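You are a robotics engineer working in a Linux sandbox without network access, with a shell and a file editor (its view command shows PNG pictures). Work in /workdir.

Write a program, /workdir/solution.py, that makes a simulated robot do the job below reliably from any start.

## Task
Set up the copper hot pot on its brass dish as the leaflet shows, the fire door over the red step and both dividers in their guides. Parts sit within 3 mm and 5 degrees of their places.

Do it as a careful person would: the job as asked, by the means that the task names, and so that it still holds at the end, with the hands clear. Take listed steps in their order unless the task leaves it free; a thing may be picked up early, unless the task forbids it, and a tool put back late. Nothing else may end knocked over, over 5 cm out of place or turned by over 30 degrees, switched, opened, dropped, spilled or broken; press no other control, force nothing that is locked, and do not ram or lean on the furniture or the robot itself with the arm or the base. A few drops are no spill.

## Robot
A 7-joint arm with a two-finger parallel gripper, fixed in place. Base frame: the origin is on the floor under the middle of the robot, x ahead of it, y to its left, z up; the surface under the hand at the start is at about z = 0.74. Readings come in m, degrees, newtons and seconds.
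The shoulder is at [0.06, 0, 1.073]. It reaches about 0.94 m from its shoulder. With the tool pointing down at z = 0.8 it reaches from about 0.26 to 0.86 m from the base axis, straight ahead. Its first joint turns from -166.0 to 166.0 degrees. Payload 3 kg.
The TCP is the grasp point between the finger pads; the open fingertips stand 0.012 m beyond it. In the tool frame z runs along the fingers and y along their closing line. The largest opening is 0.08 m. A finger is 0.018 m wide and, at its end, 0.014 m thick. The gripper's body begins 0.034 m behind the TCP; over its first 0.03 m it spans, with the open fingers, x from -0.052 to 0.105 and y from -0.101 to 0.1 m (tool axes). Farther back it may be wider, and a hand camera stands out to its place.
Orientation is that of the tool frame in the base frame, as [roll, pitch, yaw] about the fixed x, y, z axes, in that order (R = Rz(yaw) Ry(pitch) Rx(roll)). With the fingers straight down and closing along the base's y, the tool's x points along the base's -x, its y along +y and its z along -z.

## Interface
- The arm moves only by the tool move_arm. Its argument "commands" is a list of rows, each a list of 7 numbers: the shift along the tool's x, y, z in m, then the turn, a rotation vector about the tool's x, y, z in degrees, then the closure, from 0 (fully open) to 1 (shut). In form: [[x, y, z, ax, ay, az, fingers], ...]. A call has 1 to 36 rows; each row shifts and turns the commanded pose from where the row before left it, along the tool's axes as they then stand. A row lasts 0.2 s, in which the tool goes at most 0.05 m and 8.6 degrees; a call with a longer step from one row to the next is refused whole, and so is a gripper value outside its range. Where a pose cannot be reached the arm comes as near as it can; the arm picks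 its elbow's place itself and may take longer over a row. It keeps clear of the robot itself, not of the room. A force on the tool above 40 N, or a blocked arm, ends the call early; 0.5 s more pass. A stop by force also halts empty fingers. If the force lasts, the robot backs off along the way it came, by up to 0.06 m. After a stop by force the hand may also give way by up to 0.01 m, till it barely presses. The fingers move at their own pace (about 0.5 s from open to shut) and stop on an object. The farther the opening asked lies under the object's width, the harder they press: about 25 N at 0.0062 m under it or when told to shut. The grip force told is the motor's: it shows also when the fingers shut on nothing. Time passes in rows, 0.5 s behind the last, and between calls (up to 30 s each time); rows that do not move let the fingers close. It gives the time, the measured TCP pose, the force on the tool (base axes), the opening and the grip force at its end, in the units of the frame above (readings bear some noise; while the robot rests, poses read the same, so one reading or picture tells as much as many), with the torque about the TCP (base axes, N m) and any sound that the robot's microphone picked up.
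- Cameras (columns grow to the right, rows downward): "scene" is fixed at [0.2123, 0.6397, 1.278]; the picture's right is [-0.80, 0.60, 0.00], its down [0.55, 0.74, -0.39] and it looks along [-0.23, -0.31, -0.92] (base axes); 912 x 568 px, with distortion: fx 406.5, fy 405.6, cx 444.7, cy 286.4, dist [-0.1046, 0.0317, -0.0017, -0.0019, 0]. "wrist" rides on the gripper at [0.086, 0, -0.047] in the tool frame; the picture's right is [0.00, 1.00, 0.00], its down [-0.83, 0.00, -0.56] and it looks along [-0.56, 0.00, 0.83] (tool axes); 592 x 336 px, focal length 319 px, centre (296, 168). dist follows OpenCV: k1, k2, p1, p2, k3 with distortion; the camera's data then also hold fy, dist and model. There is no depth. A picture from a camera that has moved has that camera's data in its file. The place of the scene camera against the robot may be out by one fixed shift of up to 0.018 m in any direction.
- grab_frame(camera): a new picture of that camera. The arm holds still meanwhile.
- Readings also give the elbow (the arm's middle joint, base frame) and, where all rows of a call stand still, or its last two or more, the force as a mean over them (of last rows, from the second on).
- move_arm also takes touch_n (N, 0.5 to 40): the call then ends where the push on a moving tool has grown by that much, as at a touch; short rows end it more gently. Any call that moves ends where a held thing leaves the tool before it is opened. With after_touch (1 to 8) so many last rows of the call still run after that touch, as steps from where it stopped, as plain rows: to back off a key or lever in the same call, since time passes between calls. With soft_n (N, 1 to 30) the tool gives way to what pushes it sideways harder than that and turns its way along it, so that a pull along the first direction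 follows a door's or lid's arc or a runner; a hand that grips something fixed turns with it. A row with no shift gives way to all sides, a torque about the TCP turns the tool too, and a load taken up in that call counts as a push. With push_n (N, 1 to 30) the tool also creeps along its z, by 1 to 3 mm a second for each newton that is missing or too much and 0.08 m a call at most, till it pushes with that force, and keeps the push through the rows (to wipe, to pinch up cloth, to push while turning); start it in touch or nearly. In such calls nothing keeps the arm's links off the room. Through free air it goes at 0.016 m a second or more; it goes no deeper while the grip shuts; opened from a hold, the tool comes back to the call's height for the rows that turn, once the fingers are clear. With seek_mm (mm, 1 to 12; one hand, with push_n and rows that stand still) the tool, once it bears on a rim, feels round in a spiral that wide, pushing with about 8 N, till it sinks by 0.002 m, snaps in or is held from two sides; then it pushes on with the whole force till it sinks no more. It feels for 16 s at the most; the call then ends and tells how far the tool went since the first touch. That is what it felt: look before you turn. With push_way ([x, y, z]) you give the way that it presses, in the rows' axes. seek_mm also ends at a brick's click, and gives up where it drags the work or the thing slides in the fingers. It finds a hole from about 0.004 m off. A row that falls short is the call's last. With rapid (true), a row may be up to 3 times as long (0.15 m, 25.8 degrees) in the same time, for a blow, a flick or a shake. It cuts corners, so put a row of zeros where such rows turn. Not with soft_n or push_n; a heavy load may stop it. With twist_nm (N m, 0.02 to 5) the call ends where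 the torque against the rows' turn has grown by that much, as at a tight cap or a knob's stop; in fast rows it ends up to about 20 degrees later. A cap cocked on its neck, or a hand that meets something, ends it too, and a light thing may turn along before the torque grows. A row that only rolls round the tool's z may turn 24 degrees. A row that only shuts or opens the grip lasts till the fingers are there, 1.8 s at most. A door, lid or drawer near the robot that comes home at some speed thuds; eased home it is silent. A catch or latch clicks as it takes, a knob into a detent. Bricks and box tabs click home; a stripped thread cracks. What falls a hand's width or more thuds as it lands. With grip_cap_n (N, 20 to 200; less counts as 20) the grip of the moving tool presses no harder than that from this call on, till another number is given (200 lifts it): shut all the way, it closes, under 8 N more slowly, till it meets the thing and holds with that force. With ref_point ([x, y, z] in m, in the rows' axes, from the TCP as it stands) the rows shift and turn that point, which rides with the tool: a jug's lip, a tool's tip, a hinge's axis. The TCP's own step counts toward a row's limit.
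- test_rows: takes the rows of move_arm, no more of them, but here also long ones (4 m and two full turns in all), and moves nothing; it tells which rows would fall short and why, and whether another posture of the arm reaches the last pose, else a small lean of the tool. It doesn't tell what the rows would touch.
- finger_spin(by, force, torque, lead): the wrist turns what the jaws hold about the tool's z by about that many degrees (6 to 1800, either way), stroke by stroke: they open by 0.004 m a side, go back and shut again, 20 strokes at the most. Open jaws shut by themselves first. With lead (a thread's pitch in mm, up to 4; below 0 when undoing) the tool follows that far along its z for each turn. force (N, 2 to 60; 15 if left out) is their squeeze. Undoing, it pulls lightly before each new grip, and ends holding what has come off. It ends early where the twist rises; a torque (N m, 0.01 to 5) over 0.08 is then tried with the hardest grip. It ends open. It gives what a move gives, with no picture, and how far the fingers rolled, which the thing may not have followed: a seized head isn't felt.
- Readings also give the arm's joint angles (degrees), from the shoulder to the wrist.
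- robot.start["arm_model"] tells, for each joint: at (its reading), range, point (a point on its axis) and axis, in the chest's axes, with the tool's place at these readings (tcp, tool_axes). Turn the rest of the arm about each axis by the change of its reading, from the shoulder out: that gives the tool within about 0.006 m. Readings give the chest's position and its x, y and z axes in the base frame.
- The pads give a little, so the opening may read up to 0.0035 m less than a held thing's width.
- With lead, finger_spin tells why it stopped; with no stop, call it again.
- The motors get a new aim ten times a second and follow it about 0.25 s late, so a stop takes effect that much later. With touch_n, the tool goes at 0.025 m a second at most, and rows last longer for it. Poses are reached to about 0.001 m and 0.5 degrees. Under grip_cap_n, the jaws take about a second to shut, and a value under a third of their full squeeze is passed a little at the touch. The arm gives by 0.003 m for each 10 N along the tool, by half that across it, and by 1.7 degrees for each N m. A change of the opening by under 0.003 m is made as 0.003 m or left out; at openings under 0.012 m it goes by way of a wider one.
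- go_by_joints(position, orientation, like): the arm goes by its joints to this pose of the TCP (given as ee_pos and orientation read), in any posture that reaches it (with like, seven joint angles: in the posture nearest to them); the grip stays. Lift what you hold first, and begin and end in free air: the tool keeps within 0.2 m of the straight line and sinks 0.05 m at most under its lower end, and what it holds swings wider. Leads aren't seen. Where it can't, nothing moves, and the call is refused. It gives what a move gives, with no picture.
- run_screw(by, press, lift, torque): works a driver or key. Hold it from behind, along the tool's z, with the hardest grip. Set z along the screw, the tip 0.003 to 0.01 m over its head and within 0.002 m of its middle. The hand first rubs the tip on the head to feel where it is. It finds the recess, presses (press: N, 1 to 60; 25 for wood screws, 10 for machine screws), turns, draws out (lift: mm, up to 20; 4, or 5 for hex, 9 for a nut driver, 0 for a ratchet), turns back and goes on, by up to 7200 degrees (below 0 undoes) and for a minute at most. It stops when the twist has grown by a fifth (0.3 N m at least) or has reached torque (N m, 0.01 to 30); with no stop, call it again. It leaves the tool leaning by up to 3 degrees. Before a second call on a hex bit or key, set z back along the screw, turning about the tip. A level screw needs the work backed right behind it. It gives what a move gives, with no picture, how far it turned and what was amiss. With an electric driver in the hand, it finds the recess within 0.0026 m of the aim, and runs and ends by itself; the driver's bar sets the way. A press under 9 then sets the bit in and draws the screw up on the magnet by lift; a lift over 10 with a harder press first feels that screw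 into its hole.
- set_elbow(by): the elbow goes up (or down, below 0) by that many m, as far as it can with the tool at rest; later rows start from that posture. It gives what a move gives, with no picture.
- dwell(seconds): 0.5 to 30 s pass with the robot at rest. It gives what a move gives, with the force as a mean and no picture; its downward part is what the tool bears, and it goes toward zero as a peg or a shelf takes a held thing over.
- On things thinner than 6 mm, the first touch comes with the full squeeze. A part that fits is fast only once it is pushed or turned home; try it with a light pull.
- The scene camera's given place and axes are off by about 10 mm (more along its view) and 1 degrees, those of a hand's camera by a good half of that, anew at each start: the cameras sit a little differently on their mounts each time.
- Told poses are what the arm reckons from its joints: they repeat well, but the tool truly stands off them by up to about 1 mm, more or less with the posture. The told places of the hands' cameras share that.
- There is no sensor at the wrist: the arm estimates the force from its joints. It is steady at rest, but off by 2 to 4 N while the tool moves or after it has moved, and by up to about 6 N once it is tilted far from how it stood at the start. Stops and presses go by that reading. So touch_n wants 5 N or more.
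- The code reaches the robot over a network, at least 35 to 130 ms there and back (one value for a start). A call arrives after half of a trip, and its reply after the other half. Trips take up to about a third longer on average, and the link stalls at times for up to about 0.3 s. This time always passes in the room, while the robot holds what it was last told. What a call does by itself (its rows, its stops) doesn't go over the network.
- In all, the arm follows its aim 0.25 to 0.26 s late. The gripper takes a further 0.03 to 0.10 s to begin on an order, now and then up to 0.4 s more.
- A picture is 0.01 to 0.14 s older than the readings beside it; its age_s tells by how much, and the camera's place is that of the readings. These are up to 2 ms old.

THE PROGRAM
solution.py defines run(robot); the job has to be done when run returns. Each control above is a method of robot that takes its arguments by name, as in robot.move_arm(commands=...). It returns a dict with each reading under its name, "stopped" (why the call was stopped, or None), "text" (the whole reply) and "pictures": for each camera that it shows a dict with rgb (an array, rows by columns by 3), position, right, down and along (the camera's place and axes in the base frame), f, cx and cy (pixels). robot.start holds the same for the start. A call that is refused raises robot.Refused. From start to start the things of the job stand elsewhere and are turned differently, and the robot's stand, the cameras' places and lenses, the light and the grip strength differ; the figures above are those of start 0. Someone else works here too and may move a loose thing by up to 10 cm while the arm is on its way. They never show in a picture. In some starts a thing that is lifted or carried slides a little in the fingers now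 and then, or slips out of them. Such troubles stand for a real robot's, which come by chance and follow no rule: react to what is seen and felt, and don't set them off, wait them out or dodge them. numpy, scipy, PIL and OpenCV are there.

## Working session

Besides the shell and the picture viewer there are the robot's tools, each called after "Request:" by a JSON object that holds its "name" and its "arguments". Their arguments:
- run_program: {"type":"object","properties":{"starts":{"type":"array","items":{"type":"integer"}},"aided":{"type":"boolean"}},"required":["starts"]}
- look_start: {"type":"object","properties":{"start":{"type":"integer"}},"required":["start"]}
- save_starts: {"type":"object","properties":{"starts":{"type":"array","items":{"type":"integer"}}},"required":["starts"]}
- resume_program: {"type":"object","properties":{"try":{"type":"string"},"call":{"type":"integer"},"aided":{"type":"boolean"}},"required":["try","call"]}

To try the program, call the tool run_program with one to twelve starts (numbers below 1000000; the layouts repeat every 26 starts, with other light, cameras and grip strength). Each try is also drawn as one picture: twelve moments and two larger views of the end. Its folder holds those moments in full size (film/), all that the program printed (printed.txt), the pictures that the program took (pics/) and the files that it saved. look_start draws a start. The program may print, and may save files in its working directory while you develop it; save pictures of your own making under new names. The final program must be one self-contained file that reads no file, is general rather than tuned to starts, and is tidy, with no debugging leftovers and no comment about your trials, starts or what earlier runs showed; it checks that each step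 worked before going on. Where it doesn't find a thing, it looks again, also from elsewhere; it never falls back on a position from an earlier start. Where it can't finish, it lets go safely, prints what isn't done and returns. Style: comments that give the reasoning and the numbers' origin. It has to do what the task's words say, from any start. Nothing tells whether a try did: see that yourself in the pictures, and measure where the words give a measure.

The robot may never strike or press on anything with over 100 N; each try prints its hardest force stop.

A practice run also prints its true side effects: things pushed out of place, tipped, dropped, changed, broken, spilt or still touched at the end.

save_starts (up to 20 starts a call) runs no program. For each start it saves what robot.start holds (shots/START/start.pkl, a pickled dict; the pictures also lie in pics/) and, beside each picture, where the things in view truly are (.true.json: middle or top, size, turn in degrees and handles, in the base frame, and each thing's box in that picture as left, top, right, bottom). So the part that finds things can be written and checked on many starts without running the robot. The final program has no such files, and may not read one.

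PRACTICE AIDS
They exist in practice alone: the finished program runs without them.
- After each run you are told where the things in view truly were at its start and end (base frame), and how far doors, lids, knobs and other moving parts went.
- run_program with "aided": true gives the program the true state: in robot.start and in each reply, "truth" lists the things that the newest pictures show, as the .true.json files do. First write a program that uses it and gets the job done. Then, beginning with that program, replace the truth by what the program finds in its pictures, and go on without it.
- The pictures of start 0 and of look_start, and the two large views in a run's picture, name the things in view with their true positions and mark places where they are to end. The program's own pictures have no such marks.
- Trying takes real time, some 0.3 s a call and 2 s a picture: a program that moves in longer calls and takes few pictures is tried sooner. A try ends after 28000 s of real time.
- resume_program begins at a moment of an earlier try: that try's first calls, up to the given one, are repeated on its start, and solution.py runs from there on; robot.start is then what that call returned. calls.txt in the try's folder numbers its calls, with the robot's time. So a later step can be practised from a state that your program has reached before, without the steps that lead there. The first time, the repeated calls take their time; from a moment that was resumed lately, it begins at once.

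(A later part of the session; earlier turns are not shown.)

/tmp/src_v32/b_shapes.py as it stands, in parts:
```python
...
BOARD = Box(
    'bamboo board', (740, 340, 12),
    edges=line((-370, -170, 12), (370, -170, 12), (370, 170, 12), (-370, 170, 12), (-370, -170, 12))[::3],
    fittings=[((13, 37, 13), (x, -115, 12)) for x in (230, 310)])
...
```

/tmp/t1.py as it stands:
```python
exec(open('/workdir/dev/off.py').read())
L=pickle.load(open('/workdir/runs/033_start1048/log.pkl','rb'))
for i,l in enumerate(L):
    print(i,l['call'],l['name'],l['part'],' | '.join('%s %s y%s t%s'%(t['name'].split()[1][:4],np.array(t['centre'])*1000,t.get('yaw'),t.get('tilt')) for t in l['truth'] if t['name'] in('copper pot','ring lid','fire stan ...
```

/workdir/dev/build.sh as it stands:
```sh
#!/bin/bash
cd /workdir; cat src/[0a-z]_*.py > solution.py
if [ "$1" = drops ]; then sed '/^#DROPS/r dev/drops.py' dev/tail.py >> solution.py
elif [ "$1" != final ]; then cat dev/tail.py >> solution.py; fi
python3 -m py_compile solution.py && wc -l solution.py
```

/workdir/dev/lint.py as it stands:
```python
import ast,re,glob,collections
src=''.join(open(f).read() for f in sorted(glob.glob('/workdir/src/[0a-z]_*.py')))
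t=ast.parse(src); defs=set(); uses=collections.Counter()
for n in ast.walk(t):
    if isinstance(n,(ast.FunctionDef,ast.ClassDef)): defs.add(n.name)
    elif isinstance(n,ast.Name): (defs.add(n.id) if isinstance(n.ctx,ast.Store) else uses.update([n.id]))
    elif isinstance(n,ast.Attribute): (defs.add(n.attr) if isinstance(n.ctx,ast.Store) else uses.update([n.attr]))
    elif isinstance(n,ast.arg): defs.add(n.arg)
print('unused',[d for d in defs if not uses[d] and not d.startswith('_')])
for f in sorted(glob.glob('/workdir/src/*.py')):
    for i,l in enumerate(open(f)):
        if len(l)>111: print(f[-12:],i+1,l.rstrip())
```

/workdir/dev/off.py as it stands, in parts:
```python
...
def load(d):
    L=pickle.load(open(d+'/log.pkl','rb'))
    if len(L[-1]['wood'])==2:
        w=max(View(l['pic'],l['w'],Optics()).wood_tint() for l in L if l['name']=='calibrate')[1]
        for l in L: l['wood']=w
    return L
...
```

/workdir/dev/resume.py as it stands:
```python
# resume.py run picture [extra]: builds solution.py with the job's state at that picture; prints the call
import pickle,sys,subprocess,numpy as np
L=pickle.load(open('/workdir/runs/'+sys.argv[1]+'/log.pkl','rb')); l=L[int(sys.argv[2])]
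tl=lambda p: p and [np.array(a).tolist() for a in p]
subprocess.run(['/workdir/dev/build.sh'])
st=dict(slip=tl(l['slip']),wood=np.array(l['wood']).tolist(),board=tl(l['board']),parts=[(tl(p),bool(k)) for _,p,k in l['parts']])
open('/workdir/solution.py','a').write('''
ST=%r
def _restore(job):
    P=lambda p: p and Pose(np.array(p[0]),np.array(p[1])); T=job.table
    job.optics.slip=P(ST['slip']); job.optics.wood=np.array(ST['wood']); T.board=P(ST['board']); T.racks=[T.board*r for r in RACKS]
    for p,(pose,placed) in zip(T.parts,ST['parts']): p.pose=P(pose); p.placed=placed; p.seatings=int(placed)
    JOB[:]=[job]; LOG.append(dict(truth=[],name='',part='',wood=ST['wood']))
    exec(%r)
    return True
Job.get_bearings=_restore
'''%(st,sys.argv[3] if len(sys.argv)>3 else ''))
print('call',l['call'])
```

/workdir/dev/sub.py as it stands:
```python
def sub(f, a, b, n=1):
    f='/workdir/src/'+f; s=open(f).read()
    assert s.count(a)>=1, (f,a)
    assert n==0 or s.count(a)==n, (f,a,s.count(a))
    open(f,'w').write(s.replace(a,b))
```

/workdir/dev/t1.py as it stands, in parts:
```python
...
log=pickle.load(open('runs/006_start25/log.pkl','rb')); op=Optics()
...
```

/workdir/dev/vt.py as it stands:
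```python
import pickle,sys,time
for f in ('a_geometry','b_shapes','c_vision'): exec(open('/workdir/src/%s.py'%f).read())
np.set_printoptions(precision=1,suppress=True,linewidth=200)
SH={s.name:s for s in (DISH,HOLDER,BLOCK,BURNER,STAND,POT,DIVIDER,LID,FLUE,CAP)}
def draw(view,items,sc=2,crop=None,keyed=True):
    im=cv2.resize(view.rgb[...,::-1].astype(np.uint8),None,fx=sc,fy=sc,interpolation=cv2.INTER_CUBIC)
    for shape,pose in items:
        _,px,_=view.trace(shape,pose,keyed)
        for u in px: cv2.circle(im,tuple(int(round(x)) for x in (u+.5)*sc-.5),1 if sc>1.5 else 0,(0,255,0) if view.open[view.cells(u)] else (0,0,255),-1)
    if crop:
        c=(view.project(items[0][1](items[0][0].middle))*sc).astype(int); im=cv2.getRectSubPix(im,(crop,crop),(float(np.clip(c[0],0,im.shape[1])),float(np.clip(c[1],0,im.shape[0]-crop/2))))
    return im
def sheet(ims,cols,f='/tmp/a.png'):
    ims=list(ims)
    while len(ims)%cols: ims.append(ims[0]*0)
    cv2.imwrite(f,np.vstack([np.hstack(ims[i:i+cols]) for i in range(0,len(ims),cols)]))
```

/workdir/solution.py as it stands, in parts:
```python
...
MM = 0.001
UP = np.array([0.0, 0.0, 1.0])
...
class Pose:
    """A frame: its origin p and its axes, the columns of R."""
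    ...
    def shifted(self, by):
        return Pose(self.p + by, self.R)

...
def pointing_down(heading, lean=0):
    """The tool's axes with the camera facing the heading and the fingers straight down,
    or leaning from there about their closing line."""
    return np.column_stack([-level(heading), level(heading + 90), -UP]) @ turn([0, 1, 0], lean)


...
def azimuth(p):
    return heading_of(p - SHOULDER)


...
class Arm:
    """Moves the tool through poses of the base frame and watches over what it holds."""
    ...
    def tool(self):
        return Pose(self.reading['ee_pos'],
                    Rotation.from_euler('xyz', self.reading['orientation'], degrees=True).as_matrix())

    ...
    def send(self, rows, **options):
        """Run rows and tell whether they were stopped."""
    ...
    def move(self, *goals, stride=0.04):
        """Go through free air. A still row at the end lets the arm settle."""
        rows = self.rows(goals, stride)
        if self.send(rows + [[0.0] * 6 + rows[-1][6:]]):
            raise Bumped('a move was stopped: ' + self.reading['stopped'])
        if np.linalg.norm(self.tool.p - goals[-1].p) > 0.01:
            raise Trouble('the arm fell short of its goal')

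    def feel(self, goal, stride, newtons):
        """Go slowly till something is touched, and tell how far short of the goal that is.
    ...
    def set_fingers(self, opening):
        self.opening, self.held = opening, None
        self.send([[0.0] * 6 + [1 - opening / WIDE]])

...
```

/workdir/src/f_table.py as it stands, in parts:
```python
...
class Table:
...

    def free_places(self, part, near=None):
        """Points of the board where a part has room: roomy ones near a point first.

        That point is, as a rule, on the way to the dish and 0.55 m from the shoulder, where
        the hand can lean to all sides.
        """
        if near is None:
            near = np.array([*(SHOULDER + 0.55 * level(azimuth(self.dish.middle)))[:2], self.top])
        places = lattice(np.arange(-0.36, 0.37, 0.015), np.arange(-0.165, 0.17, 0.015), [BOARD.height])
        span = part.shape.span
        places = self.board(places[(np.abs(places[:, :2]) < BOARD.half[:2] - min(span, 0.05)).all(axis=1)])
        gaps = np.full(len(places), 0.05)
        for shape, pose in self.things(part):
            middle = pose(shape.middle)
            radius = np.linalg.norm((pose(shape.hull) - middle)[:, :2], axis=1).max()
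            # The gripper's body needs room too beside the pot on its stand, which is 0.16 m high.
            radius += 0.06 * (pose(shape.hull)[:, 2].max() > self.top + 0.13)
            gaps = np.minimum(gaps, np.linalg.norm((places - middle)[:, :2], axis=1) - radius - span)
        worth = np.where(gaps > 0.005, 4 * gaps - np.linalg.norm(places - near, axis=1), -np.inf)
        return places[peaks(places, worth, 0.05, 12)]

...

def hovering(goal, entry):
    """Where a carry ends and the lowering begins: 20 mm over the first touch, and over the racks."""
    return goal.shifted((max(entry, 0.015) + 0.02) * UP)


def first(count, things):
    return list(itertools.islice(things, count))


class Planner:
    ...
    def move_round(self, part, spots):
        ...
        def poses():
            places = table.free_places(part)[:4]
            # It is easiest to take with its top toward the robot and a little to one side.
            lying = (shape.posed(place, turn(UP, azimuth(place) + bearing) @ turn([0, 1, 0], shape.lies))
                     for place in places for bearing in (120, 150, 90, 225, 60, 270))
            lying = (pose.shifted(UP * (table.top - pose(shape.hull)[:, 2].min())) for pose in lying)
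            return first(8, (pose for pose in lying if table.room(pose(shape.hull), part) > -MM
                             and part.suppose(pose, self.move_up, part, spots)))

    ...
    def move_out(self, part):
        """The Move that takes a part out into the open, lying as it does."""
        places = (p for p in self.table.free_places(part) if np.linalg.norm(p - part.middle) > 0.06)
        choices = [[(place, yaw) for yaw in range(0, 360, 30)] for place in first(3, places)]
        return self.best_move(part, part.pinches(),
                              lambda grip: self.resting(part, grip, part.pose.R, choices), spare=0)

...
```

```bash
cd /workdir && sed -i "s/l\['call'\]/l.get('call')/" /tmp/t1.py && python3 /tmp/t1.py; python3 - <<'E'
import pickle
L=pickle.load(open('/workdir/runs/033_start1048/log.pkl','rb'))
print(L[3]['truth'][:3])
E
```

```text
0 None   
1 2 locate flue pipe stan [262. 721. 788.] y4.0 t0 | pot [262. 721. 862.] y4.0 t0 | lid [262. 722. 887.] y138.0 t0 | pipe [291. 616. 773.] y122.0 t92 | dish [262. 720. 760.] y0.0 t0
2 4 locate flue pipe stan [262. 721. 788.] y4.0 t0 | pot [262. 721. 862.] y4.0 t0 | lid [262. 722. 887.] y138.0 t0 | pipe [291. 616. 773.] y122.0 t92 | dish [262. 720. 760.] y0.0 t0
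3 6 approach flue pipe stan [262. 721. 788.] y4.0 t0 | pot [262. 721. 862.] y4.0 t0 | pipe [291. 616. 773.] y122.0 t92 | dish [262. 720. 760.] y0.0 t0
4 17 locate flue pipe stan [262. 721. 788.] y3.0 t0 | pot [261. 721. 862.] y3.0 t0 | pipe [ 88. 513. 772.] y-56.0 t95 | dish [262. 720. 760.] y0.0 t0
5 19 locate flue pipe stan [262. 721. 788.] y3.0 t0 | pot [261. 721. 862.] y3.0 t0 | pipe [ 88. 513. 772.] y-56.0 t95 | dish [262. 720. 760.] y0.0 t0
6 21 seek flue pipe stan [262. 721. 788.] y3.0 t0 | pot [261. 721. 862.] y3.0 t0 | lid [261. 722. 887.] y136.0 t0 | pipe [ 88. 513. 772.] y-56.0 t95 | dish [262. 720. 760.] y0.0 t0
7 23 seek flue pipe stan [262. 721. 788.] y3.0 t0 | pot [261. 721. 862.] y3.0 t0 | pipe [ 88. 513. 772.] y-56.0 t95 | dish [262. 720. 760.] y0.0 t0
8 25 locate flue pipe stan [262. 721. 788.] y3.0 t0 | pot [261. 721. 862.] y3.0 t0 | pipe [ 88. 513. 772.] y-56.0 t95 | dish [262. 720. 760.] y0.0 t0
9 27 locate flue pipe stan [262. 721. 788.] y3.0 t0 | pot [261. 721. 862.] y3.0 t0 | pipe [ 88. 513. 772.] y-56.0 t95 | dish [262. 720. 760.] y0.0 t0
10 29 approach flue pipe stan [262. 721. 788.] y3.0 t0 | pot [261. 721. 862.] y3.0 t0 | pipe [ 88. 513. 772.] y-56.0 t95 | dish [262. 720. 760.] y0.0 t0
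11 40 locate flue pipe stan [262. 721. 788.] y3.0 t0 | pot [261. 721. 862.] y3.0 t0 | pipe [ 75. 555. 783.] y157.0 t0 | dish [262. 720. 760.] y0.0 t0
12 42 locate flue pipe stan [262. 721. 788.] y3.0 t0 | pot [261. 721. 862.] y3.0 t0 | pipe [ 75. 555. 783.] y157.0 t0 | dish [262. 720. 760.] y0.0 t0
13 44 approach flue pipe stan [262. 721. 788.] y3.0 t0 | pot [261. 721. 862.] y3.0 t0 | pipe [ 75. 555. 783.] y157.0 t0 | dish [262. 720. 760.] y0.0 t0
14 55 locate flue pipe stan [262. 721. 788.] y3.0 t0 | pot [262. 720. 862.] y3.0 t0 | lid [263. 720. 887.] y136.0 t0 | pipe [263. 720. 934.] y148.0 t0 | dish [262. 720. 760.] y0.0 t0
15 57 locate flue pipe stan [262. 721. 788.] y3.0 t0 | pot [262. 720. 862.] y3.0 t0 | lid [263. 720. 887.] y136.0 t0 | pipe [263. 720. 934.] y148.0 t0 | dish [262. 720. 760.] y0.0 t0
16 59 locate damper cap stan [262. 721. 788.] y3.0 t0 | pot [262. 720. 862.] y3.0 t0 | pipe [263. 720. 934.] y148.0 t0 | dish [262. 720. 760.] y0.0 t0
17 61 locate damper cap stan [262. 721. 788.] y3.0 t0 | pot [262. 720. 862.] y3.0 t0 | lid [263. 720. 887.] y136.0 t0 | pipe [263. 720. 934.] y148.0 t0 | dish [262. 720. 760.] y0.0 t0
18 63 approach damper cap stan [262. 721. 788.] y3.0 t0 | pot [262. 720. 862.] y3.0 t0 | pipe [263. 720. 934.] y148.0 t0 | dish [262. 720. 760.] y0.0 t0
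19 74 locate damper cap stan [262. 720. 788.] y2.0 t0 | pot [263. 718. 862.] y2.0 t0 | lid [263. 719. 887.] y136.0 t0 | pipe [263. 719. 934.] y147.0 t0 | dish [262. 720. 760.] y0.0 t0
20 76 locate damper cap stan [262. 720. 788.] y2.0 t0 | pot [263. 718. 862.] y2.0 t0 | lid [263. 719. 887.] y136.0 t0 | pipe [263. 719. 934.] y147.0 t0 | dish [262. 720. 760.] y0.0 t0
[{'name': 'fuel holder', 'centre': [0.263, 0.721, 0.768], 'size': [0.048, 0.048, 0.022], 'yaw': -35.0, 'tilt': 0, 'foot_top_z': [0.757, 0.779]}, {'name': 'fuel block', 'centre': [0.263, 0.722, 0.775], 'size': [0.037, 0.037, 0.028], 'yaw': -68.0, 'tilt': 0, 'foot_top_z': [0.761, 0.789]}, {'name': 'burner ring', 'centre': [0.263, 0.721, 0.784], 'size': [0.056, 0.056, 0.026], 'yaw': 11.0, 'tilt': 0, 'foot_top_z': [0.771, 0.797]}]
```

```bash
cd /workdir && head -3 runs/033_start1048/calls.txt; tail -26 runs/033_start1048/calls.txt | cut -c1-170; cat dev/o13.py | head -30; sed -n 205,215p runs/032_start1048/calls.txt | cut -c1-150
```

```text
1 3.8 s move_arm
2 3.8 s grab_frame
3 9.1 s move_arm
261 640.6 s move_arm
262 642.4 s move_arm
263 645.0 s move_arm
264 645.1 s grab_frame
265 649.3 s move_arm
266 649.4 s grab_frame
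267 656.3 s move_arm
268 656.4 s grab_frame
269 660.7 s move_arm
270 660.8 s grab_frame
271 664.7 s move_arm
272 664.8 s grab_frame
273 666.0 s move_arm
274 668.6 s move_arm
275 669.6 s move_arm
276 671.8 s move_arm
277 676.2 s move_arm
278 678.0 s move_arm
279 680.8 s move_arm
280 681.8 s move_arm
281 683.6 s move_arm
282 686.6 s move_arm
283 686.7 s grab_frame
284 690.9 s move_arm
285 691.0 s grab_frame
286 692.9 s move_arm
exec(open('/workdir/dev/off.py').read())
for d in sorted(glob.glob('/workdir/runs/03[12]_start*')):
    L=load(d); o=d[-4:]; i=10
    while i<len(L)-1:
        if L[i]['name']=='locate' and L[i+1]['name']=='locate':
            j=job_at(L[i+1]); lid=j.parts[8]; pot=j.parts[5]; vs=[view_of(j,L[k]) for k in (i,i+1)]
            if j.parts[7].placed and lid.pose and np.linalg.norm((lid.pose.p-pot.pose.p)[:2])<.01:
                j.finder.aim(vs,lid); s=Match(LID,lid.pose,vs)
                if s.count>150:
                    m=search(LID,vs,[lid.pose],cloud(.005,.001,.002),.001,NEAR)
                    o+=' | %s %s t%.1f e%.2f'%(L[i]['part'][-3:],(m.pose.p-j.dish.pose.p)*1000,m.pose.tilt,m.edges)
            i+=2
        else: i+=1
    print(o,flush=True)
205 502.3 s move_arm
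206 502.4 s grab_frame
207 510.6 s move_arm
208 510.7 s grab_frame
209 515.0 s move_arm
210 515.1 s grab_frame
211 521.8 s move_arm
212 526.1 s move_arm
213 526.2 s grab_frame
214 530.5 s move_arm
215 530.6 s grab_frame
```

```bash
cd /workdir && python3 dev/resume.py 033_start1048 11 "
global _send
_send=Arm.send
def _tr(arm,tag):
    o=arm.robot.grab_frame(camera='scene')
    print('T %-22s t=%.0f'%(tag,arm.robot.t),' | '.join('%s %s y%s'%(t['name'].split()[1][:4],(np.array(t['centre'][:2])*1000).astype(int),t.get('yaw')) for t in o['truth'] if t['name'] in('copper pot','ring lid','fire stand','flue pipe','damper cap')),arm.reading['contact_force'],np.round(arm.tool.p*1000,1))
def _s(arm,rows,**k):
    r=_send(arm,rows,**k); _tr(arm,inspect.stack()[1].function+'<'+inspect.stack()[2].function); return r
Arm.send=_s
global _rise
_rise=Arm.rise
def _r(arm):
    _rise(arm)
    for i in range(5):
        arm.robot.dwell(seconds=30); _tr(arm,'dwell')
Arm.rise=_r
" ; sed -i 's/^    exec(\(.*\))$/    exec(\1,globals())/' solution.py; tail -8 solution.py | cut -c1-200
```

```text
2153 solution.py
call 40
def _restore(job):
    P=lambda p: p and Pose(np.array(p[0]),np.array(p[1])); T=job.table
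    job.optics.slip=P(ST['slip']); job.optics.wood=np.array(ST['wood']); T.board=P(ST['board']); T.racks=[T.board*r for r in RACKS]
    for p,(pose,placed) in zip(T.parts,ST['parts']): p.pose=P(pose); p.placed=placed; p.seatings=int(placed)
    JOB[:]=[job]; LOG.append(dict(truth=[],name='',part='',wood=ST['wood']))
    exec("\nglobal _send\n_send=Arm.send\ndef _tr(arm,tag):\n    o=arm.robot.grab_frame(camera='scene')\n    print('T %-22s t=%.0f'%(tag,arm.robot.t),' | '.join('%s %s y%s'%(t['name'].split()[1][:4],(
    return True
Job.get_bearings=_restore
```

Request:
{"name": "resume_program", "arguments": {"try": "033_start1048", "call": 247, "aided": true}}

```text
start 1048: the program ran to its end; ended at 849 s after 78 calls; force stops 1, the hardest at 40 N; side effects: none; picture: runs/034_start1048/film.png
truly, at the start (base frame, m): fuel holder middle [0.062, 0.555, 0.763], turned 0.0 degrees; fuel block middle [0.228, 0.578, 0.766], turned -69.0 degrees; burner ring middle [0.21, 0.492, 0.761], turned -19.0 degrees; fire stand middle [-0.091, 0.56, 0.783], turned 14.0 degrees; copper pot middle [0.03, 0.741, 0.803], turned 0.0 degrees; broth divider middle [0.492, 0.56, 0.774], turned 0.0 degrees; broth divider middle [0.572, 0.56, 0.774], turned 0.0 degrees; ring lid middle [0.526, 0.758, 0.77], turned 107.0 degrees; flue pipe middle [0.393, 0.585, 0.783], turned 114.0 degrees; damper cap middle [0.318, 0.57, 0.766], turned 98.0 degrees
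truly, at the end (base frame, m): copper pot middle [0.262, 0.722, 0.862], turned 3.0 degrees; ring lid middle [0.263, 0.722, 0.887], turned 138.0 degrees; flue pipe middle [0.262, 0.721, 0.934], turned 146.0 degrees; damper cap middle [0.262, 0.721, 0.973], turned 97.0 degrees; bamboo board middle [0.262, 0.675, 0.752], turned 0.0 degrees
] y148.0 | cap [318 568] y98.0 [0.5, -0.9, -0.9] [ 253.6  714.
T move<travel            t=657 pot [261 721] y3.0 | lid [261 722] y136.0 | pipe [261 720] y148.0 | cap [318 568] y98.0 [0.4, -0.4, -0.6] [325.4 560.6 
T move<travel            t=662 stan [262 721] y3.0 | pot [261 721] y3.0 | lid [261 722] y136.0 | pipe [261 720] y148.0 | cap [318 568] y98.0 [1.0, -0.
T move<travel            t=666 stan [262 721] y3.0 | pot [261 721] y3.0 | lid [261 722] y136.0 | pipe [261 720] y148.0 | cap [318 568] y98.0 [0.8, -0.
T move<take              t=667 stan [262 721] y3.0 | pot [261 721] y3.0 | lid [261 722] y136.0 | pipe [261 720] y148.0 | cap [318 568] y98.0 [0.8, -1.
T feel<<lambda>          t=670 stan [262 721] y3.0 | pot [261 721] y3.0 | lid [261 722] y136.0 | pipe [261 720] y148.0 | cap [318 568] y98.0 [1.6, -0.
T set_fingers<take       t=671 stan [262 721] y3.0 | pot [261 721] y3.0 | lid [261 722] y136.0 | pipe [261 720] y148.0 | cap [319 568] y98.0 [1.6, -0.
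T move<carry             t=674 stan [262 721] y3.0 | pot [261 721] y3.0 | lid [261 722] y136.0 | pipe [261 720] y148.0 | cap [319 568] y98.0 [1.0, -1.
T move<carry             t=678 stan [262 721] y3.0 | pot [261 721] y3.0 | lid [261 722] y136.0 | pipe [261 720] y148.0 | cap [261 720] y98.0 [0.1, -1.
T feel<<lambda>          t=680 stan [262 721] y3.0 | pot [261 721] y3.0 | lid [261 722] y136.0 | pipe [261 720] y148.0 | cap [262 722] y97.0 [-1.5, -0
T feel<<lambda>          t=683 stan [262 722] y3.0 | pot [262 722] y3.0 | lid [263 722] y138.0 | pipe [262 721] y146.0 | cap [262 720] y97.0 [0.5, 0.6
T set_fingers<deliver    t=684 stan [262 722] y3.0 | pot [262 722] y3.0 | lid [263 722] y138.0 | pipe [262 721] y146.0 | cap [262 721] y97.0 [0.7, -0.
T move<back_off          t=686 stan [262 722] y3.0 | pot [262 722] y3.0 | lid [263 722] y138.0 | pipe [262 721] y146.0 | cap [262 721] y97.0 [0.9, -0.
T move<travel            t=689 stan [262 722] y3.0 | pot [262 722] y3.0 | lid [263 722] y138.0 | pipe [262 721] y146.0 | cap [262 721] y97.0 [0.5, -0.
T move<travel            t=694 pot [262 722] y3.0 | lid [263 722] y138.0 | pipe [262 721] y146.0 | cap [262 721] y97.0 [0.7, -1.2, -0.7] [ 253.3  715.
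T rise<_r                t=696 pot [262 722] y3.0 | lid [263 722] y138.0 | pipe [262 721] y146.0 | cap [262 721] y97.0 [-0.7, -0.9, -0.7] [ 253.2  714
T dwell                  t=726 pot [262 722] y3.0 | lid [263 722] y138.0 | pipe [262 721] y146.0 | cap [262 721] y97.0 [-0.7, -0.9, -0.7] [ 253.2  714
cpu 9 s, 11 pictures
```

```bash
cd /workdir && grep '^T' runs/034_start1048/full.txt | cut -c1-230
```

```text
T move<travel            t=613 stan [262 721] y3.0 | pot [261 721] y3.0 | lid [261 722] y136.0 | pipe [ 75 555] y157.0 | cap [318 568] y98.0 [1.3, 1.1, -0.5] [ 82.7 548.9 879.7]
T move<travel            t=618 pot [261 721] y3.0 | lid [261 722] y136.0 | pipe [ 75 555] y157.0 | cap [318 568] y98.0 [0.5, 0.0, -0.3] [ 65.7 549.9 879.2]
T move<travel            t=622 stan [262 721] y3.0 | pot [261 721] y3.0 | lid [261 722] y136.0 | pipe [ 75 555] y157.0 | cap [318 568] y98.0 [0.4, -0.6, 0.1] [ 74.6 555.  839.6]
T move<take              t=624 stan [262 721] y3.0 | pot [261 721] y3.0 | lid [261 722] y136.0 | pipe [ 75 555] y157.0 | cap [318 568] y98.0 [0.1, -0.6, 0.6] [ 74.9 555.4 823.9]
T feel<<lambda>          t=627 stan [262 721] y3.0 | pot [261 721] y3.0 | lid [261 722] y136.0 | pipe [ 75 555] y157.0 | cap [318 568] y98.0 [0.1, -0.5, 1.1] [ 75.7 555.3 795.1]
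T set_fingers<take       t=628 stan [262 721] y3.0 | pot [261 721] y3.0 | lid [261 722] y136.0 | pipe [ 75 556] y157.0 | cap [318 568] y98.0 [0.4, -0.6, 1.1] [ 75.6 555.2 795.2]
T move<carry             t=630 stan [262 721] y3.0 | pot [261 721] y3.0 | lid [261 722] y136.0 | pipe [ 75 556] y157.0 | cap [318 568] y98.0 [-0.1, -0.8, -0.9] [ 75.3 555.4 825.1]
T move<carry             t=635 stan [262 721] y3.0 | pot [261 721] y3.0 | lid [261 722] y136.0 | pipe [263 720] y148.0 | cap [318 568] y98.0 [1.3, -0.9, -1.2] [263.1 719.  981.5]
T feel<<lambda>          t=637 stan [262 721] y3.0 | pot [261 721] y3.0 | lid [261 722] y136.0 | pipe [262 720] y148.0 | cap [318 568] y98.0 [0.4, -0.9, -1.6] [262.1 719.1 959.8]
T feel<<lambda>          t=640 stan [262 721] y3.0 | pot [261 721] y3.0 | lid [261 722] y136.0 | pipe [262 720] y148.0 | cap [318 568] y98.0 [-1.1, 0.9, 1.5] [261.7 720.  947.6]
T set_fingers<deliver    t=641 stan [262 721] y3.0 | pot [261 721] y3.0 | lid [261 722] y136.0 | pipe [261 720] y148.0 | cap [318 568] y98.0 [0.8, 0.0, -1.0] [261.9 719.2 946.1]
T move<back_off          t=643 stan [262 721] y3.0 | pot [261 721] y3.0 | lid [261 722] y136.0 | pipe [261 720] y148.0 | cap [318 568] y98.0 [0.2, -0.4, -1.0] [261.6 719.3 986. ]
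T move<travel            t=646 stan [262 721] y3.0 | pot [261 721] y3.0 | lid [261 722] y136.0 | pipe [261 720] y148.0 | cap [318 568] y98.0 [-0.3, 0.4, -0.6] [ 271.9  714.2 1029.5]
T move<travel            t=650 pot [261 721] y3.0 | lid [261 722] y136.0 | pipe [261 720] y148.0 | cap [318 568] y98.0 [0.5, -0.9, -0.9] [ 253.6  714.  1029.7]
T move<travel            t=657 pot [261 721] y3.0 | lid [261 722] y136.0 | pipe [261 720] y148.0 | cap [318 568] y98.0 [0.4, -0.4, -0.6] [325.4 560.6 859.6]
T move<travel            t=662 stan [262 721] y3.0 | pot [261 721] y3.0 | lid [261 722] y136.0 | pipe [261 720] y148.0 | cap [318 568] y98.0 [1.0, -0.3, -0.4] [292.1 548.7 892.6]
T move<travel            t=666 stan [262 721] y3.0 | pot [261 721] y3.0 | lid [261 722] y136.0 | pipe [261 720] y148.0 | cap [318 568] y98.0 [0.8, -0.4, 0.6] [318.5 566.9 825.5]
T move<take              t=667 stan [262 721] y3.0 | pot [261 721] y3.0 | lid [261 722] y136.0 | pipe [261 720] y148.0 | cap [318 568] y98.0 [0.8, -1.0, 0.3] [318.5 566.6 810.3]
T feel<<lambda>          t=670 stan [262 721] y3.0 | pot [261 721] y3.0 | lid [261 722] y136.0 | pipe [261 720] y148.0 | cap [318 568] y98.0 [1.6, -0.7, -0.4] [319.2 567.2 780.1]
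T set_fingers<take       t=671 stan [262 721] y3.0 | pot [261 721] y3.0 | lid [261 722] y136.0 | pipe [261 720] y148.0 | cap [319 568] y98.0 [1.6, -0.5, -0.5] [319.2 567.1 779.9]
T move<carry             t=674 stan [262 721] y3.0 | pot [261 721] y3.0 | lid [261 722] y136.0 | pipe [261 720] y148.0 | cap [319 568] y98.0 [1.0, -1.3, -0.5] [319.  567.2 810.3]
T move<carry             t=678 stan [262 721] y3.0 | pot [261 721] y3.0 | lid [261 722] y136.0 | pipe [261 720] y148.0 | cap [261 720] y98.0 [0.1, -1.2, -0.2] [ 261.3  719.2 1021.8]
T feel<<lambda>          t=680 stan [262 721] y3.0 | pot [261 721] y3.0 | lid [261 722] y136.0 | pipe [261 720] y148.0 | cap [262 722] y97.0 [-1.5, -0.7, -0.3] [262.2 720.8 997.4]
T feel<<lambda>          t=683 stan [262 722] y3.0 | pot [262 722] y3.0 | lid [263 722] y138.0 | pipe [262 721] y146.0 | cap [262 720] y97.0 [0.5, 0.6, 0.2] [262.2 719.  987. ]
T set_fingers<deliver    t=684 stan [262 722] y3.0 | pot [262 722] y3.0 | lid [263 722] y138.0 | pipe [262 721] y146.0 | cap [262 721] y97.0 [0.7, -0.1, 0.2] [262.1 719.  986.9]
T move<back_off          t=686 stan [262 722] y3.0 | pot [262 722] y3.0 | lid [263 722] y138.0 | pipe [262 721] y146.0 | cap [262 721] y97.0 [0.9, -0.4, 0.3] [ 262.4  719.5 1026.2]
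T move<travel            t=689 stan [262 722] y3.0 | pot [262 722] y3.0 | lid [263 722] y138.0 | pipe [262 721] y146.0 | cap [262 721] y97.0 [0.5, -0.7, -0.6] [ 270.6  714.1 1069. ]
T move<travel            t=694 pot [262 722] y3.0 | lid [263 722] y138.0 | pipe [262 721] y146.0 | cap [262 721] y97.0 [0.7, -1.2, -0.7] [ 253.3  715.  1068.4]
T rise<_r                t=696 pot [262 722] y3.0 | lid [263 722] y138.0 | pipe [262 721] y146.0 | cap [262 721] y97.0 [-0.7, -0.9, -0.7] [ 253.2  714.5 1080.4]
T dwell                  t=726 pot [262 722] y3.0 | lid [263 722] y138.0 | pipe [262 721] y146.0 | cap [262 721] y97.0 [-0.7, -0.9, -0.7] [ 253.2  714.5 1080.4]
T dwell                  t=757 pot [262 722] y3.0 | lid [263 722] y138.0 | pipe [262 721] y146.0 | cap [262 721] y97.0 [-0.7, -0.9, -0.7] [ 253.2  714.5 1080.4]
T dwell                  t=788 pot [262 722] y3.0 | lid [263 722] y138.0 | pipe [262 721] y146.0 | cap [262 721] y97.0 [-0.7, -0.9, -0.7] [ 253.2  714.5 1080.4]
T dwell                  t=818 pot [262 722] y3.0 | lid [263 722] y138.0 | pipe [262 721] y146.0 | cap [262 721] y97.0 [-0.7, -0.9, -0.7] [ 253.2  714.5 1080.4]
T dwell                  t=849 pot [262 722] y3.0 | lid [263 722] y138.0 | pipe [262 721] y146.0 | cap [262 721] y97.0 [-0.7, -0.9, -0.7] [ 253.2  714.5 1080.4]
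The hot pot is set up.
```

```bash
cd /workdir && cat src/[0a-z]_*.py > solution.py && cat >> solution.py <<'E'

def run(robot):
    np.set_printoptions(precision=1, suppress=True, linewidth=200)
    arm=Arm(robot); C=[arm.tool]; send=arm.send
    def s(rows,**k):
        r=send(rows,**k)
        for row in rows: C[0]=C[0]*Pose(row[:3],Rotation.from_rotvec(row[3:6],degrees=True).as_matrix())
        return r
    arm.send=s
    out=[]
    def rep(tag,g):
        out.append('%s goal %s cmd %s'%(tag,(arm.tool.p-g.p)*1000,(arm.tool.p-C[0].p)*1000))
    for xy in ((0.262,0.72),(0.55,0.46),(0.1,0.55),(0.262,0.72),(0.55,0.46),(0.3,0.6)):
        g=Pose([*xy,1.0],pointing_down(azimuth(np.array([*xy,1]))+20))
        h=g.shifted(.035*UP); arm.move(h,stride=.03); rep('hover',h)
        h=g.shifted(.011*UP); arm.feel(h,.004,12); rep('f1',h)
        arm.feel(g,MM,6); rep('f2',g)
        arm.set_fingers(.08); rep('still',g)
        print(' | '.join(out)); out.clear()
E

```

```text
(no output)
```

Request:
{"name": "run_program", "arguments": {"starts": [215], "aided": true}}

```text
start 215: the program ran to its end; ended at 54 s after 24 calls; force stops 0; side effects: none; picture: runs/035_start215/film.png
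truly, at the start (base frame, m): fuel holder middle [0.058, 0.547, 0.763], turned -86.0 degrees; fuel block middle [0.344, 0.441, 0.76], turned 173.0 degrees; burner ring middle [0.222, 0.47, 0.765], turned 76.0 degrees; fire stand middle [-0.046, 0.517, 0.783], turned 0.0 degrees; copper pot middle [0.03, 0.691, 0.803], turned 0.0 degrees; broth divider middle [0.492, 0.51, 0.774], turned 0.0 degrees; broth divider middle [0.572, 0.51, 0.774], turned 0.0 degrees; ring lid middle [0.546, 0.666, 0.77], turned -83.0 degrees; flue pipe middle [0.447, 0.508, 0.783], turned -126.0 degrees; damper cap middle [0.305, 0.533, 0.766], turned -28.0 degrees
truly, at the end (base frame, m): fuel holder middle [0.058, 0.547, 0.763], turned -86.0 degrees; fuel block middle [0.344, 0.441, 0.76], turned 173.0 degrees; burner ring middle [0.222, 0.47, 0.765], turned 76.0 degrees; fire stand middle [-0.046, 0.517, 0.783], turned 0.0 degrees; copper pot middle [0.03, 0.691, 0.803], turned 0.0 degrees; broth divider middle [0.492, 0.51, 0.774], turned 0.0 degrees; broth divider middle [0.572, 0.51, 0.774], turned 0.0 degrees; ring lid middle [0.546, 0.666, 0.77], turned -83.0 degrees; flue pipe middle [0.447, 0.508, 0.783], turned -126.0 degrees; damper cap middle [0.305, 0.533, 0.766], turned -28.0 degrees; brass dish middle [0.262, 0.67, 0.76], turned 0.0 degrees; bamboo board middle [0.262, 0.625, 0.752], turned 0.0 degrees
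hover goal [-0.9  0.  -0.6] cmd [-0.9 -0.  -0.6] | f1 goal [0.2 0.2 0.2] cmd [-0.7  0.2 -0.4] | f2 goal [0.  0.3 0.2] cmd [-0.6  0.6 -0.2] | still goal [0.  0.4 0.3] cmd [-0.6  0.7 -0.1]
hover goal [ 0.8  0.3 -2. ] cmd [-0.8  0.1 -0.2] | f1 goal [-0.2  0.3 -0.3] cmd [-1.   0.3 -0.5] | f2 goal [0.  0.  0.4] cmd [-1.1  0.4 -0.1] | still goal [0.  0.1 0.7] cmd [-1.1  0.5  0.2]
hover goal [-0.6 -2.2 -0.1] cmd [-1.2  0.4  0.3] | f1 goal [-0.2  0.  -0.1] cmd [-1.5  0.3  0.2] | f2 goal [ 0.2  0.1 -0.4] cmd [-1.3  0.5 -0.2] | still goal [ 0.2  0.1 -0.1] cmd [-1.3  0.5  0.1]
hover goal [-0.1  0.7 -1.1] cmd [-1.1  0.8 -0.7] | f1 goal [0.  0.  0.5] cmd [-1.2  0.8 -0.2] | f2 goal [-0.3  0.2 -0.2] cmd [-1.5  0.9 -0.4] | still goal [-0.3  0.2 -0.2] cmd [-1.5  0.9 -0.4]
hover goal [ 0.9  0.  -2.7] cmd [-1.   0.7 -1.2] | f1 goal [ 0.1 -0.1  0. ] cmd [-0.9  0.6 -1.2] | f2 goal [-0.3  0.3 -0.2] cmd [-1.2  0.9 -1.4] | still goal [-0.3  0.3 -0.1] cmd [-1.2  0.9 -1.3]
hover goal [ 0.1  0.3 -0.6] cmd [-1.4  0.4 -0.7] | f1 goal [0.8 0.  0. ] cmd [-0.8  0.3 -0.7] | f2 goal [-0.8 -0.5  0.4] cmd [-1.6 -0.2 -0.3] | still goal [-0.8 -0.4  0.6] cmd [-1.6 -0.1 -0.1]
```

```bash
cd /workdir && cat dev/sub.py && python3 - <<'E'
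import sys; sys.path.insert(0,'dev')
from sub import sub
sub('f_table.py','''    def free_places(self, part, near=None):
        """Points of the board where a part has room: roomy ones near a point first.

        That point is, as a rule, on the way to the dish and 0.55 m from the shoulder, where
        the hand can lean to all sides.
        """''','''    def free_places(self, part, near=None, roll=0.0):
        """Points of the board where a part has room: roomy ones near a point first.

        That point is, as a rule, on the way to the dish and 0.55 m from the shoulder, where
        the hand can lean to all sides. The part may roll so far without leaving the board.
        """''')
sub('f_table.py','''        places = self.board(places[(np.abs(places[:, :2]) < BOARD.half[:2] - min(span, 0.05)).all(axis=1)])
''','''        inside = np.abs(places[:, :2]) < BOARD.half[:2] - max(min(span, 0.05), roll)
        places = self.board(places[inside.all(axis=1)])
''')
sub('f_table.py','''            places = table.free_places(part)[:4]
''','''            places = table.free_places(part, roll=ROLL)[:4]
''')
sub('f_table.py','''        places = (p for p in self.table.free_places(part) if np.linalg.norm(p - part.middle) > 0.06)
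''','''        places = (p for p in self.table.free_places(part, roll=ROLL)
                  if np.linalg.norm(p - part.middle) > 0.06)
''')
sub('f_table.py','''

def hovering(goal, entry):''','''
ROLL = 0.075   # a part that is laid on its side may roll on by half a turn or so


def hovering(goal, entry):''')
E
grep -n -B3 -A4 "^ROLL" src/f_table.py; python3 dev/lint.py; python3 dev/resume.py 032_start1026 73; tail -45 runs/032_start1026/full.txt | cut -c1-170
```

```text
def sub(f, a, b, n=1):
    f='/workdir/src/'+f; s=open(f).read()
    assert s.count(a)>=1, (f,a)
    assert n==0 or s.count(a)==n, (f,a,s.count(a))
    open(f,'w').write(s.replace(a,b))
179-# run, the hand comes and leaves by so much along its fingers, as there is no room straight up.
180-Move = collections.namedtuple('Move', 'part grip goal entry short start run', defaults=[None, 0])
181-
182:ROLL = 0.075   # a part that is laid on its side may roll on by half a turn or so
183-
184-
185-def hovering(goal, entry):
186-    """Where a carry ends and the lowering begins: 20 mm over the first touch, and over the racks."""
unused []
2157 solution.py
call 265
== damper cap  call 306 pic 90 t=770
   locate   damper cap    at [242.5 560.1 764.6] tilt 125.3 e0.65 c0.89 s0.99
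make_room damper cap, call 310 pic 92
damper cap: there is no way to take hold of it
== damper cap  call 311 pic 92 t=786
   locate   damper cap    at [242.5 560.2 764.9] tilt 125.4 e0.66 c0.90 s0.99
make_room damper cap, call 315 pic 94
damper cap: there is no way to take hold of it
== damper cap  call 316 pic 94 t=802
   locate   damper cap    at [242.5 560.4 764.3] tilt 128.1 e0.65 c0.91 s0.99
make_room damper cap, call 320 pic 96
damper cap: there is no way to take hold of it
== damper cap  call 321 pic 96 t=818
   locate   damper cap    at [242.4 560.1 765. ] tilt 125.3 e0.65 c0.89 s0.99
make_room damper cap, call 325 pic 98
damper cap: there is no way to take hold of it
== damper cap  call 326 pic 98 t=834
   locate   damper cap    at [242.5 560.2 764.8] tilt 125.2 e0.66 c0.89 s0.99
make_room damper cap, call 330 pic 100
damper cap: there is no way to take hold of it
== damper cap  call 331 pic 100 t=850
   locate   damper cap    at [242.6 560.2 765. ] tilt 125.2 e0.68 c0.90 s0.99
make_room damper cap, call 335 pic 102
damper cap: there is no way to take hold of it
== damper cap  call 336 pic 102 t=866
   locate   damper cap    at [242.6 560.4 764. ] tilt 128.6 e0.64 c0.93 s0.99
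make_room damper cap, call 340 pic 104
damper cap: there is no way to take hold of it
== damper cap  call 341 pic 104 t=882
   locate   damper cap    at [242.6 560.2 764.5] tilt 128.3 e0.68 c0.92 s0.99
make_room damper cap, call 345 pic 106
damper cap: there is no way to take hold of it
== damper cap  call 346 pic 106 t=899
   locate   damper cap    at [242.5 560.1 764.8] tilt 125.2 e0.65 c0.89 s0.99
make_room damper cap, call 350 pic 108
damper cap: there is no way to take hold of it
== damper cap  call 351 pic 108 t=914
   locate   damper cap    at [242.5 560.2 764.7] tilt 125.1 e0.66 c0.89 s0.99
make_room damper cap, call 355 pic 110
damper cap: there is no way to take hold of it
== damper cap  call 356 pic 110 t=930
   locate   damper cap    at [242.4 560.1 764.9] tilt 125.2 e0.66 c0.90 s0.99
make_room damper cap, call 360 pic 112
damper cap: there is no way to take hold of it
Not done. Not in place: damper cap
```

Request:
{"name": "resume_program", "arguments": {"try": "032_start1026", "call": 264, "aided": true}}

```text
start 1026: the program ran to its end; ended at 1100 s after 99 calls; force stops 0; side effects: hp damper on the floor; picture: runs/036_start1026/film.png
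truly, at the start (base frame, m): fuel holder middle [0.153, 0.631, 0.763], turned -45.0 degrees; fuel block middle [0.351, 0.456, 0.766], turned -47.0 degrees; burner ring middle [0.267, 0.518, 0.765], turned -45.0 degrees; fire stand middle [0.046, 0.742, 0.783], turned -142.0 degrees; copper pot middle [0.262, 0.786, 0.803], turned -45.0 degrees; broth divider middle [0.461, 0.331, 0.774], turned -45.0 degrees; broth divider middle [0.518, 0.274, 0.774], turned -45.0 degrees; ring lid middle [0.622, 0.418, 0.77], turned -132.0 degrees; flue pipe middle [0.383, 0.349, 0.783], turned 16.0 degrees; damper cap middle [0.285, 0.408, 0.759], turned 173.0 degrees; bamboo board middle [0.38, 0.575, 0.752], turned -45.0 degrees; brass dish middle [0.412, 0.607, 0.76], turned -45.0 degrees
truly, at the end (base frame, m): fire stand middle [0.412, 0.607, 0.788], turned -47.0 degrees; copper pot middle [0.413, 0.607, 0.862], turned -46.0 degrees; ring lid middle [0.412, 0.607, 0.887], turned -118.0 degrees; flue pipe middle [0.413, 0.607, 0.934], turned 138.0 degrees; damper cap middle [-0.117, 0.279, 0.014], turned 43.0 degrees; yellow t-shirt middle [0.868, 0.357, 0.752], its own corners (two of the hem, then the upper outer ends) [[0.73, 0.319, 0.742], [0.736, 0.33, 0.752], [0.858, 0.332, 0.756], [0.873, 0.325, 0.745]], the middle of its top edge [0.849, 0.237, 0.749], 25% lying open
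move damper cap from tilt 125 to board tilt 127: width 42 part lean 136 world lean 16/9 room 2.2 short 0 run 0, call 4
   [call 11 t=674] STOP stopped in row 5: the held thing left the tool; the commanded pose is  at [0.2631, 0.5314, 0.8799]
damper cap: it slipped out of the fingers
seek damper cap, call 12 pic 4
seek damper cap, call 26 pic 11
seek damper cap, call 40 pic 18
damper cap: its pictures do not agree
seek damper cap, call 55 pic 25
seek damper cap, call 69 pic 32
seek damper cap, call 83 pic 39
damper cap: its pictures do not agree
Not done. Not in place: damper cap
cpu 273 s, 46 pictures
```

```bash
cd /workdir && head -30 runs/036_start1026/full.txt | cut -c1-200; python3 - <<'E'
import pickle,numpy as np
E=pickle.load(open('/workdir/runs/036_start1026/events.pkl','rb'))
for e in E[:10]: print(e[0],e[1],e[2],e[3],e[4],e[5],e[7],e[8])
E
cat dev/m.py; python3 dev/m.py 2 1 036_start1026:1,2,3,4
```

```text
== damper cap  call 0 pic 1 t=0
   locate   damper cap    err [ 0.4 -0.7 -1.3] tilt 124.9/126 e0.67 c0.90 s0.99
move damper cap from tilt 125 to board tilt 127: width 42 part lean 136 world lean 16/9 room 2.2 short 0 run 0, call 4
   feel take: short 0.4 lean 16 bearing -2 [1.7, 0.8, 2.5]
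   width 40.7
   [call 11 t=674] STOP stopped in row 5: the held thing left the tool; the commanded pose is  at [0.2631, 0.5314, 0.8799]
damper cap: it slipped out of the fingers
   recover: tool [263.1 531.4 879.9] foot 125 up, 166 from dish, call 11 t=674
== damper cap  call 12 pic 4 t=676
seek damper cap, call 12 pic 4
   seek     damper cap    err [898.1 105.2 744.9] tilt 107.8/126
seek damper cap, call 26 pic 11
   seek     damper cap    err [951.6 153.2 735.6] tilt 123.0/126
seek damper cap, call 40 pic 18
   seek     damper cap    err [887.2   2.5 740.3] tilt 124.5/126
damper cap: its pictures do not agree
== damper cap  call 55 pic 25 t=874
seek damper cap, call 55 pic 25
   seek     damper cap    err [927.7 127.9 737.4] tilt 120.4/126
seek damper cap, call 69 pic 32
   seek     damper cap    err [870.3  28.9 753.3] tilt 51.6/126
seek damper cap, call 83 pic 39
   seek     damper cap    err [878.5  79.3 736. ] tilt 127.0/126
damper cap: its pictures do not agree
Not done. Not in place: damper cap
1 637.9 [0.2465, 0.5379, 0.8782] 0.0801 None [-0.7, 1.5, -0.1] 18 travel
3 642.3 [0.2332, 0.5624, 0.8601] 0.0801 None [0.0, 3.2, 2.0] 18 travel
5 664.5 [0.2496, 0.5424, 0.8187] 0.0601 None [-1.0, -0.3, 1.5] 17 travel
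7 665.7 [0.2461, 0.5463, 0.8054] 0.0601 None [-0.6, 2.6, 0.5] 3 take
8 668.5 [0.2428, 0.5535, 0.7761] 0.0601 None [1.7, 0.8, 2.5] 11 <lambda>
9 670.0 [0.2432, 0.5535, 0.7762] 0.0407 None [2.1, 1.4, 2.1] 1 take
10 672.7 [0.2428, 0.5532, 0.8055] 0.0407 None [0.4, 1.2, 0.0] 5 carry
11 674.1 [0.2631, 0.5314, 0.8799] 0.0 stopped in row 5: the held thing left the tool; the commanded pose is now the measured one [0.9, 2.7, -0.6] 25 carry
12 675.9 [0.2685, 0.5225, 0.9181] 0.0 None [-0.5, 1.0, 0.9] 6 back_off
13 678.3 [0.2367, 0.467, 0.9869] 0.0796 None [-0.6, 2.2, -0.9] 7 travel
# m.py cols scale run:ids run:ids ...
import pickle,cv2,numpy as np,sys,glob
cols=int(sys.argv[1]); sc=float(sys.argv[2]); ims=[]
for a in sys.argv[3:]:
    r,ids=a.split(':'); d=sorted(glob.glob('/workdir/runs/*start'+r))[-1] if '_' not in r else '/workdir/runs/'+r
    log=pickle.load(open(d+'/log.pkl','rb'))
    for i in map(int,ids.split(',')):
        e=log[i]; im=cv2.resize(e['pic']['rgb'][...,::-1],None,fx=sc,fy=sc,interpolation=cv2.INTER_AREA if sc<1 else cv2.INTER_CUBIC).copy()
        cv2.putText(im,'%s:%d %s'%(r,i,e['name']),(3,14),0,.5,(0,0,255)); ims.append(im)
while len(ims)%cols: ims.append(ims[0]*0)
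cv2.imwrite('/tmp/a.png',np.vstack([np.hstack(ims[i:i+cols]) for i in range(0,len(ims),cols)]))
```

View /tmp/a.png

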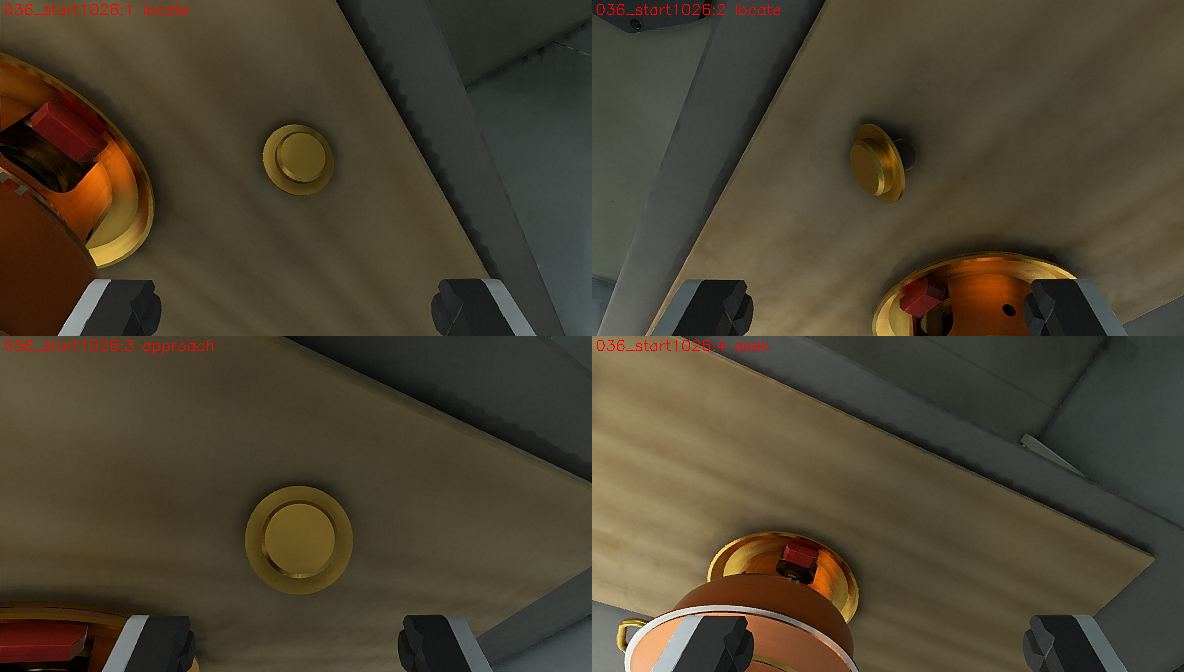

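```bash
cd /workdir && dev/build.sh final && python3 dev/lint.py && cat src/c_vision.py | grep -n "#\|\"\"\"" | cut -c1-170; grep -n -i "start [0-9]\|trial\|earlier run\|practice\|truth\|debug\|open(" solution.py
```

```text
2049 solution.py
unused []
1:# ---------------------------------------------------------------- pictures
3:# The hand camera in the tool frame, from the robot's data sheet.
6:DIRECTIONS = 8   # into so many the directions of edges are sorted
7:CHANCE = 0.3     # what an edge scores, out of 1, where the picture tells nothing
8:TINT = 0.4       # the weight of a point's colour against a point's edge: metal mirrors its neighbours
12:    """Runs from 0 at low to 1 at high."""
21:    """What all pictures of the hand camera share: its slip on the mount, and the light."""
25:        self.wood = None   # the board's redness, yellowness and brightness in this light
29:    """One picture of the hand camera."""
40:        self.blockers = []   # the shapes and poses of all that may stand in the way
48:        """The picture in Lab, scaled as if the board's green were 120 of 255 in any light,
49:        but not so far that the grain rises over 1 unit a pixel."""
59:        """The pixels that the fingers leave free, less a margin."""
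70:        """Row and column of pixels; those outside the picture land on its closed border."""
76:        """Redness, yellowness and brightness as logarithms, so that light only shifts them."""
81:        """The commonest tint among those that bamboo has under ordinary light, and how common."""
92:        """How well each pixel shows a colour, from -1 to 1.
96:        """
101:            # The arm's shadow darkens close pictures, so the board's brightness is taken anew.
117:        """For each direction, how surely an edge runs within slack pixels, less the chance."""
125:                # The grain is under 1 Lab unit a pixel, faint true edges are about 3.
134:        """The rows of an edge that neither the part itself nor a blocker hides."""
145:        """The part's edges in sight: their points, their pixels and their normals there."""
155:        """For each colour, the points (base frame) of the part in sight that should show it."""
160:        """How well the picture shows the part at the pose, for each of many shifts."""
179:        """Rough scores for the part, turned by R, with its middle at each of many far-flung points."""
186:        """How far along its normal each pixel is from an edge, and how clear that edge is."""
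201:# ---------------------------------------------------------------- fitting parts to pictures
203:FREE = (0.02, 0.02, 0.02, 20, 20, 20)   # how far a pose may be off: x, y, z in m, turns in degrees
210:    """Slide the part's edges onto those of the pictures, by Gauss-Newton steps.
215:    """
228:            # Edges far off their fellows are another thing's: Cauchy weights. Neighbouring
229:            # points share their errors, so each counts as good to 1.5 pixels only.
249:    """A pose and how well the pictures bear it out.
255:    """
278:    """Turn the part about its own axis to where its keys show best."""
289:    """Try each start at each shift, refine the first and the best few, and give the best Match."""
292:    # A rim has two edges close together, and refining may catch the wrong one of them.
293:    # So a second search on a fine grid looks for a better hold nearby.
304:    """The indices of the points with the highest values that lie at least so far apart."""
313:    """For each place, how much more of the part's colour is there than round about."""
328:    """Shifts on a grid within a level circle, and up and down by rise."""
335:    """The rotations that tilt by these angles toward all sides, about so many degrees apart."""
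```

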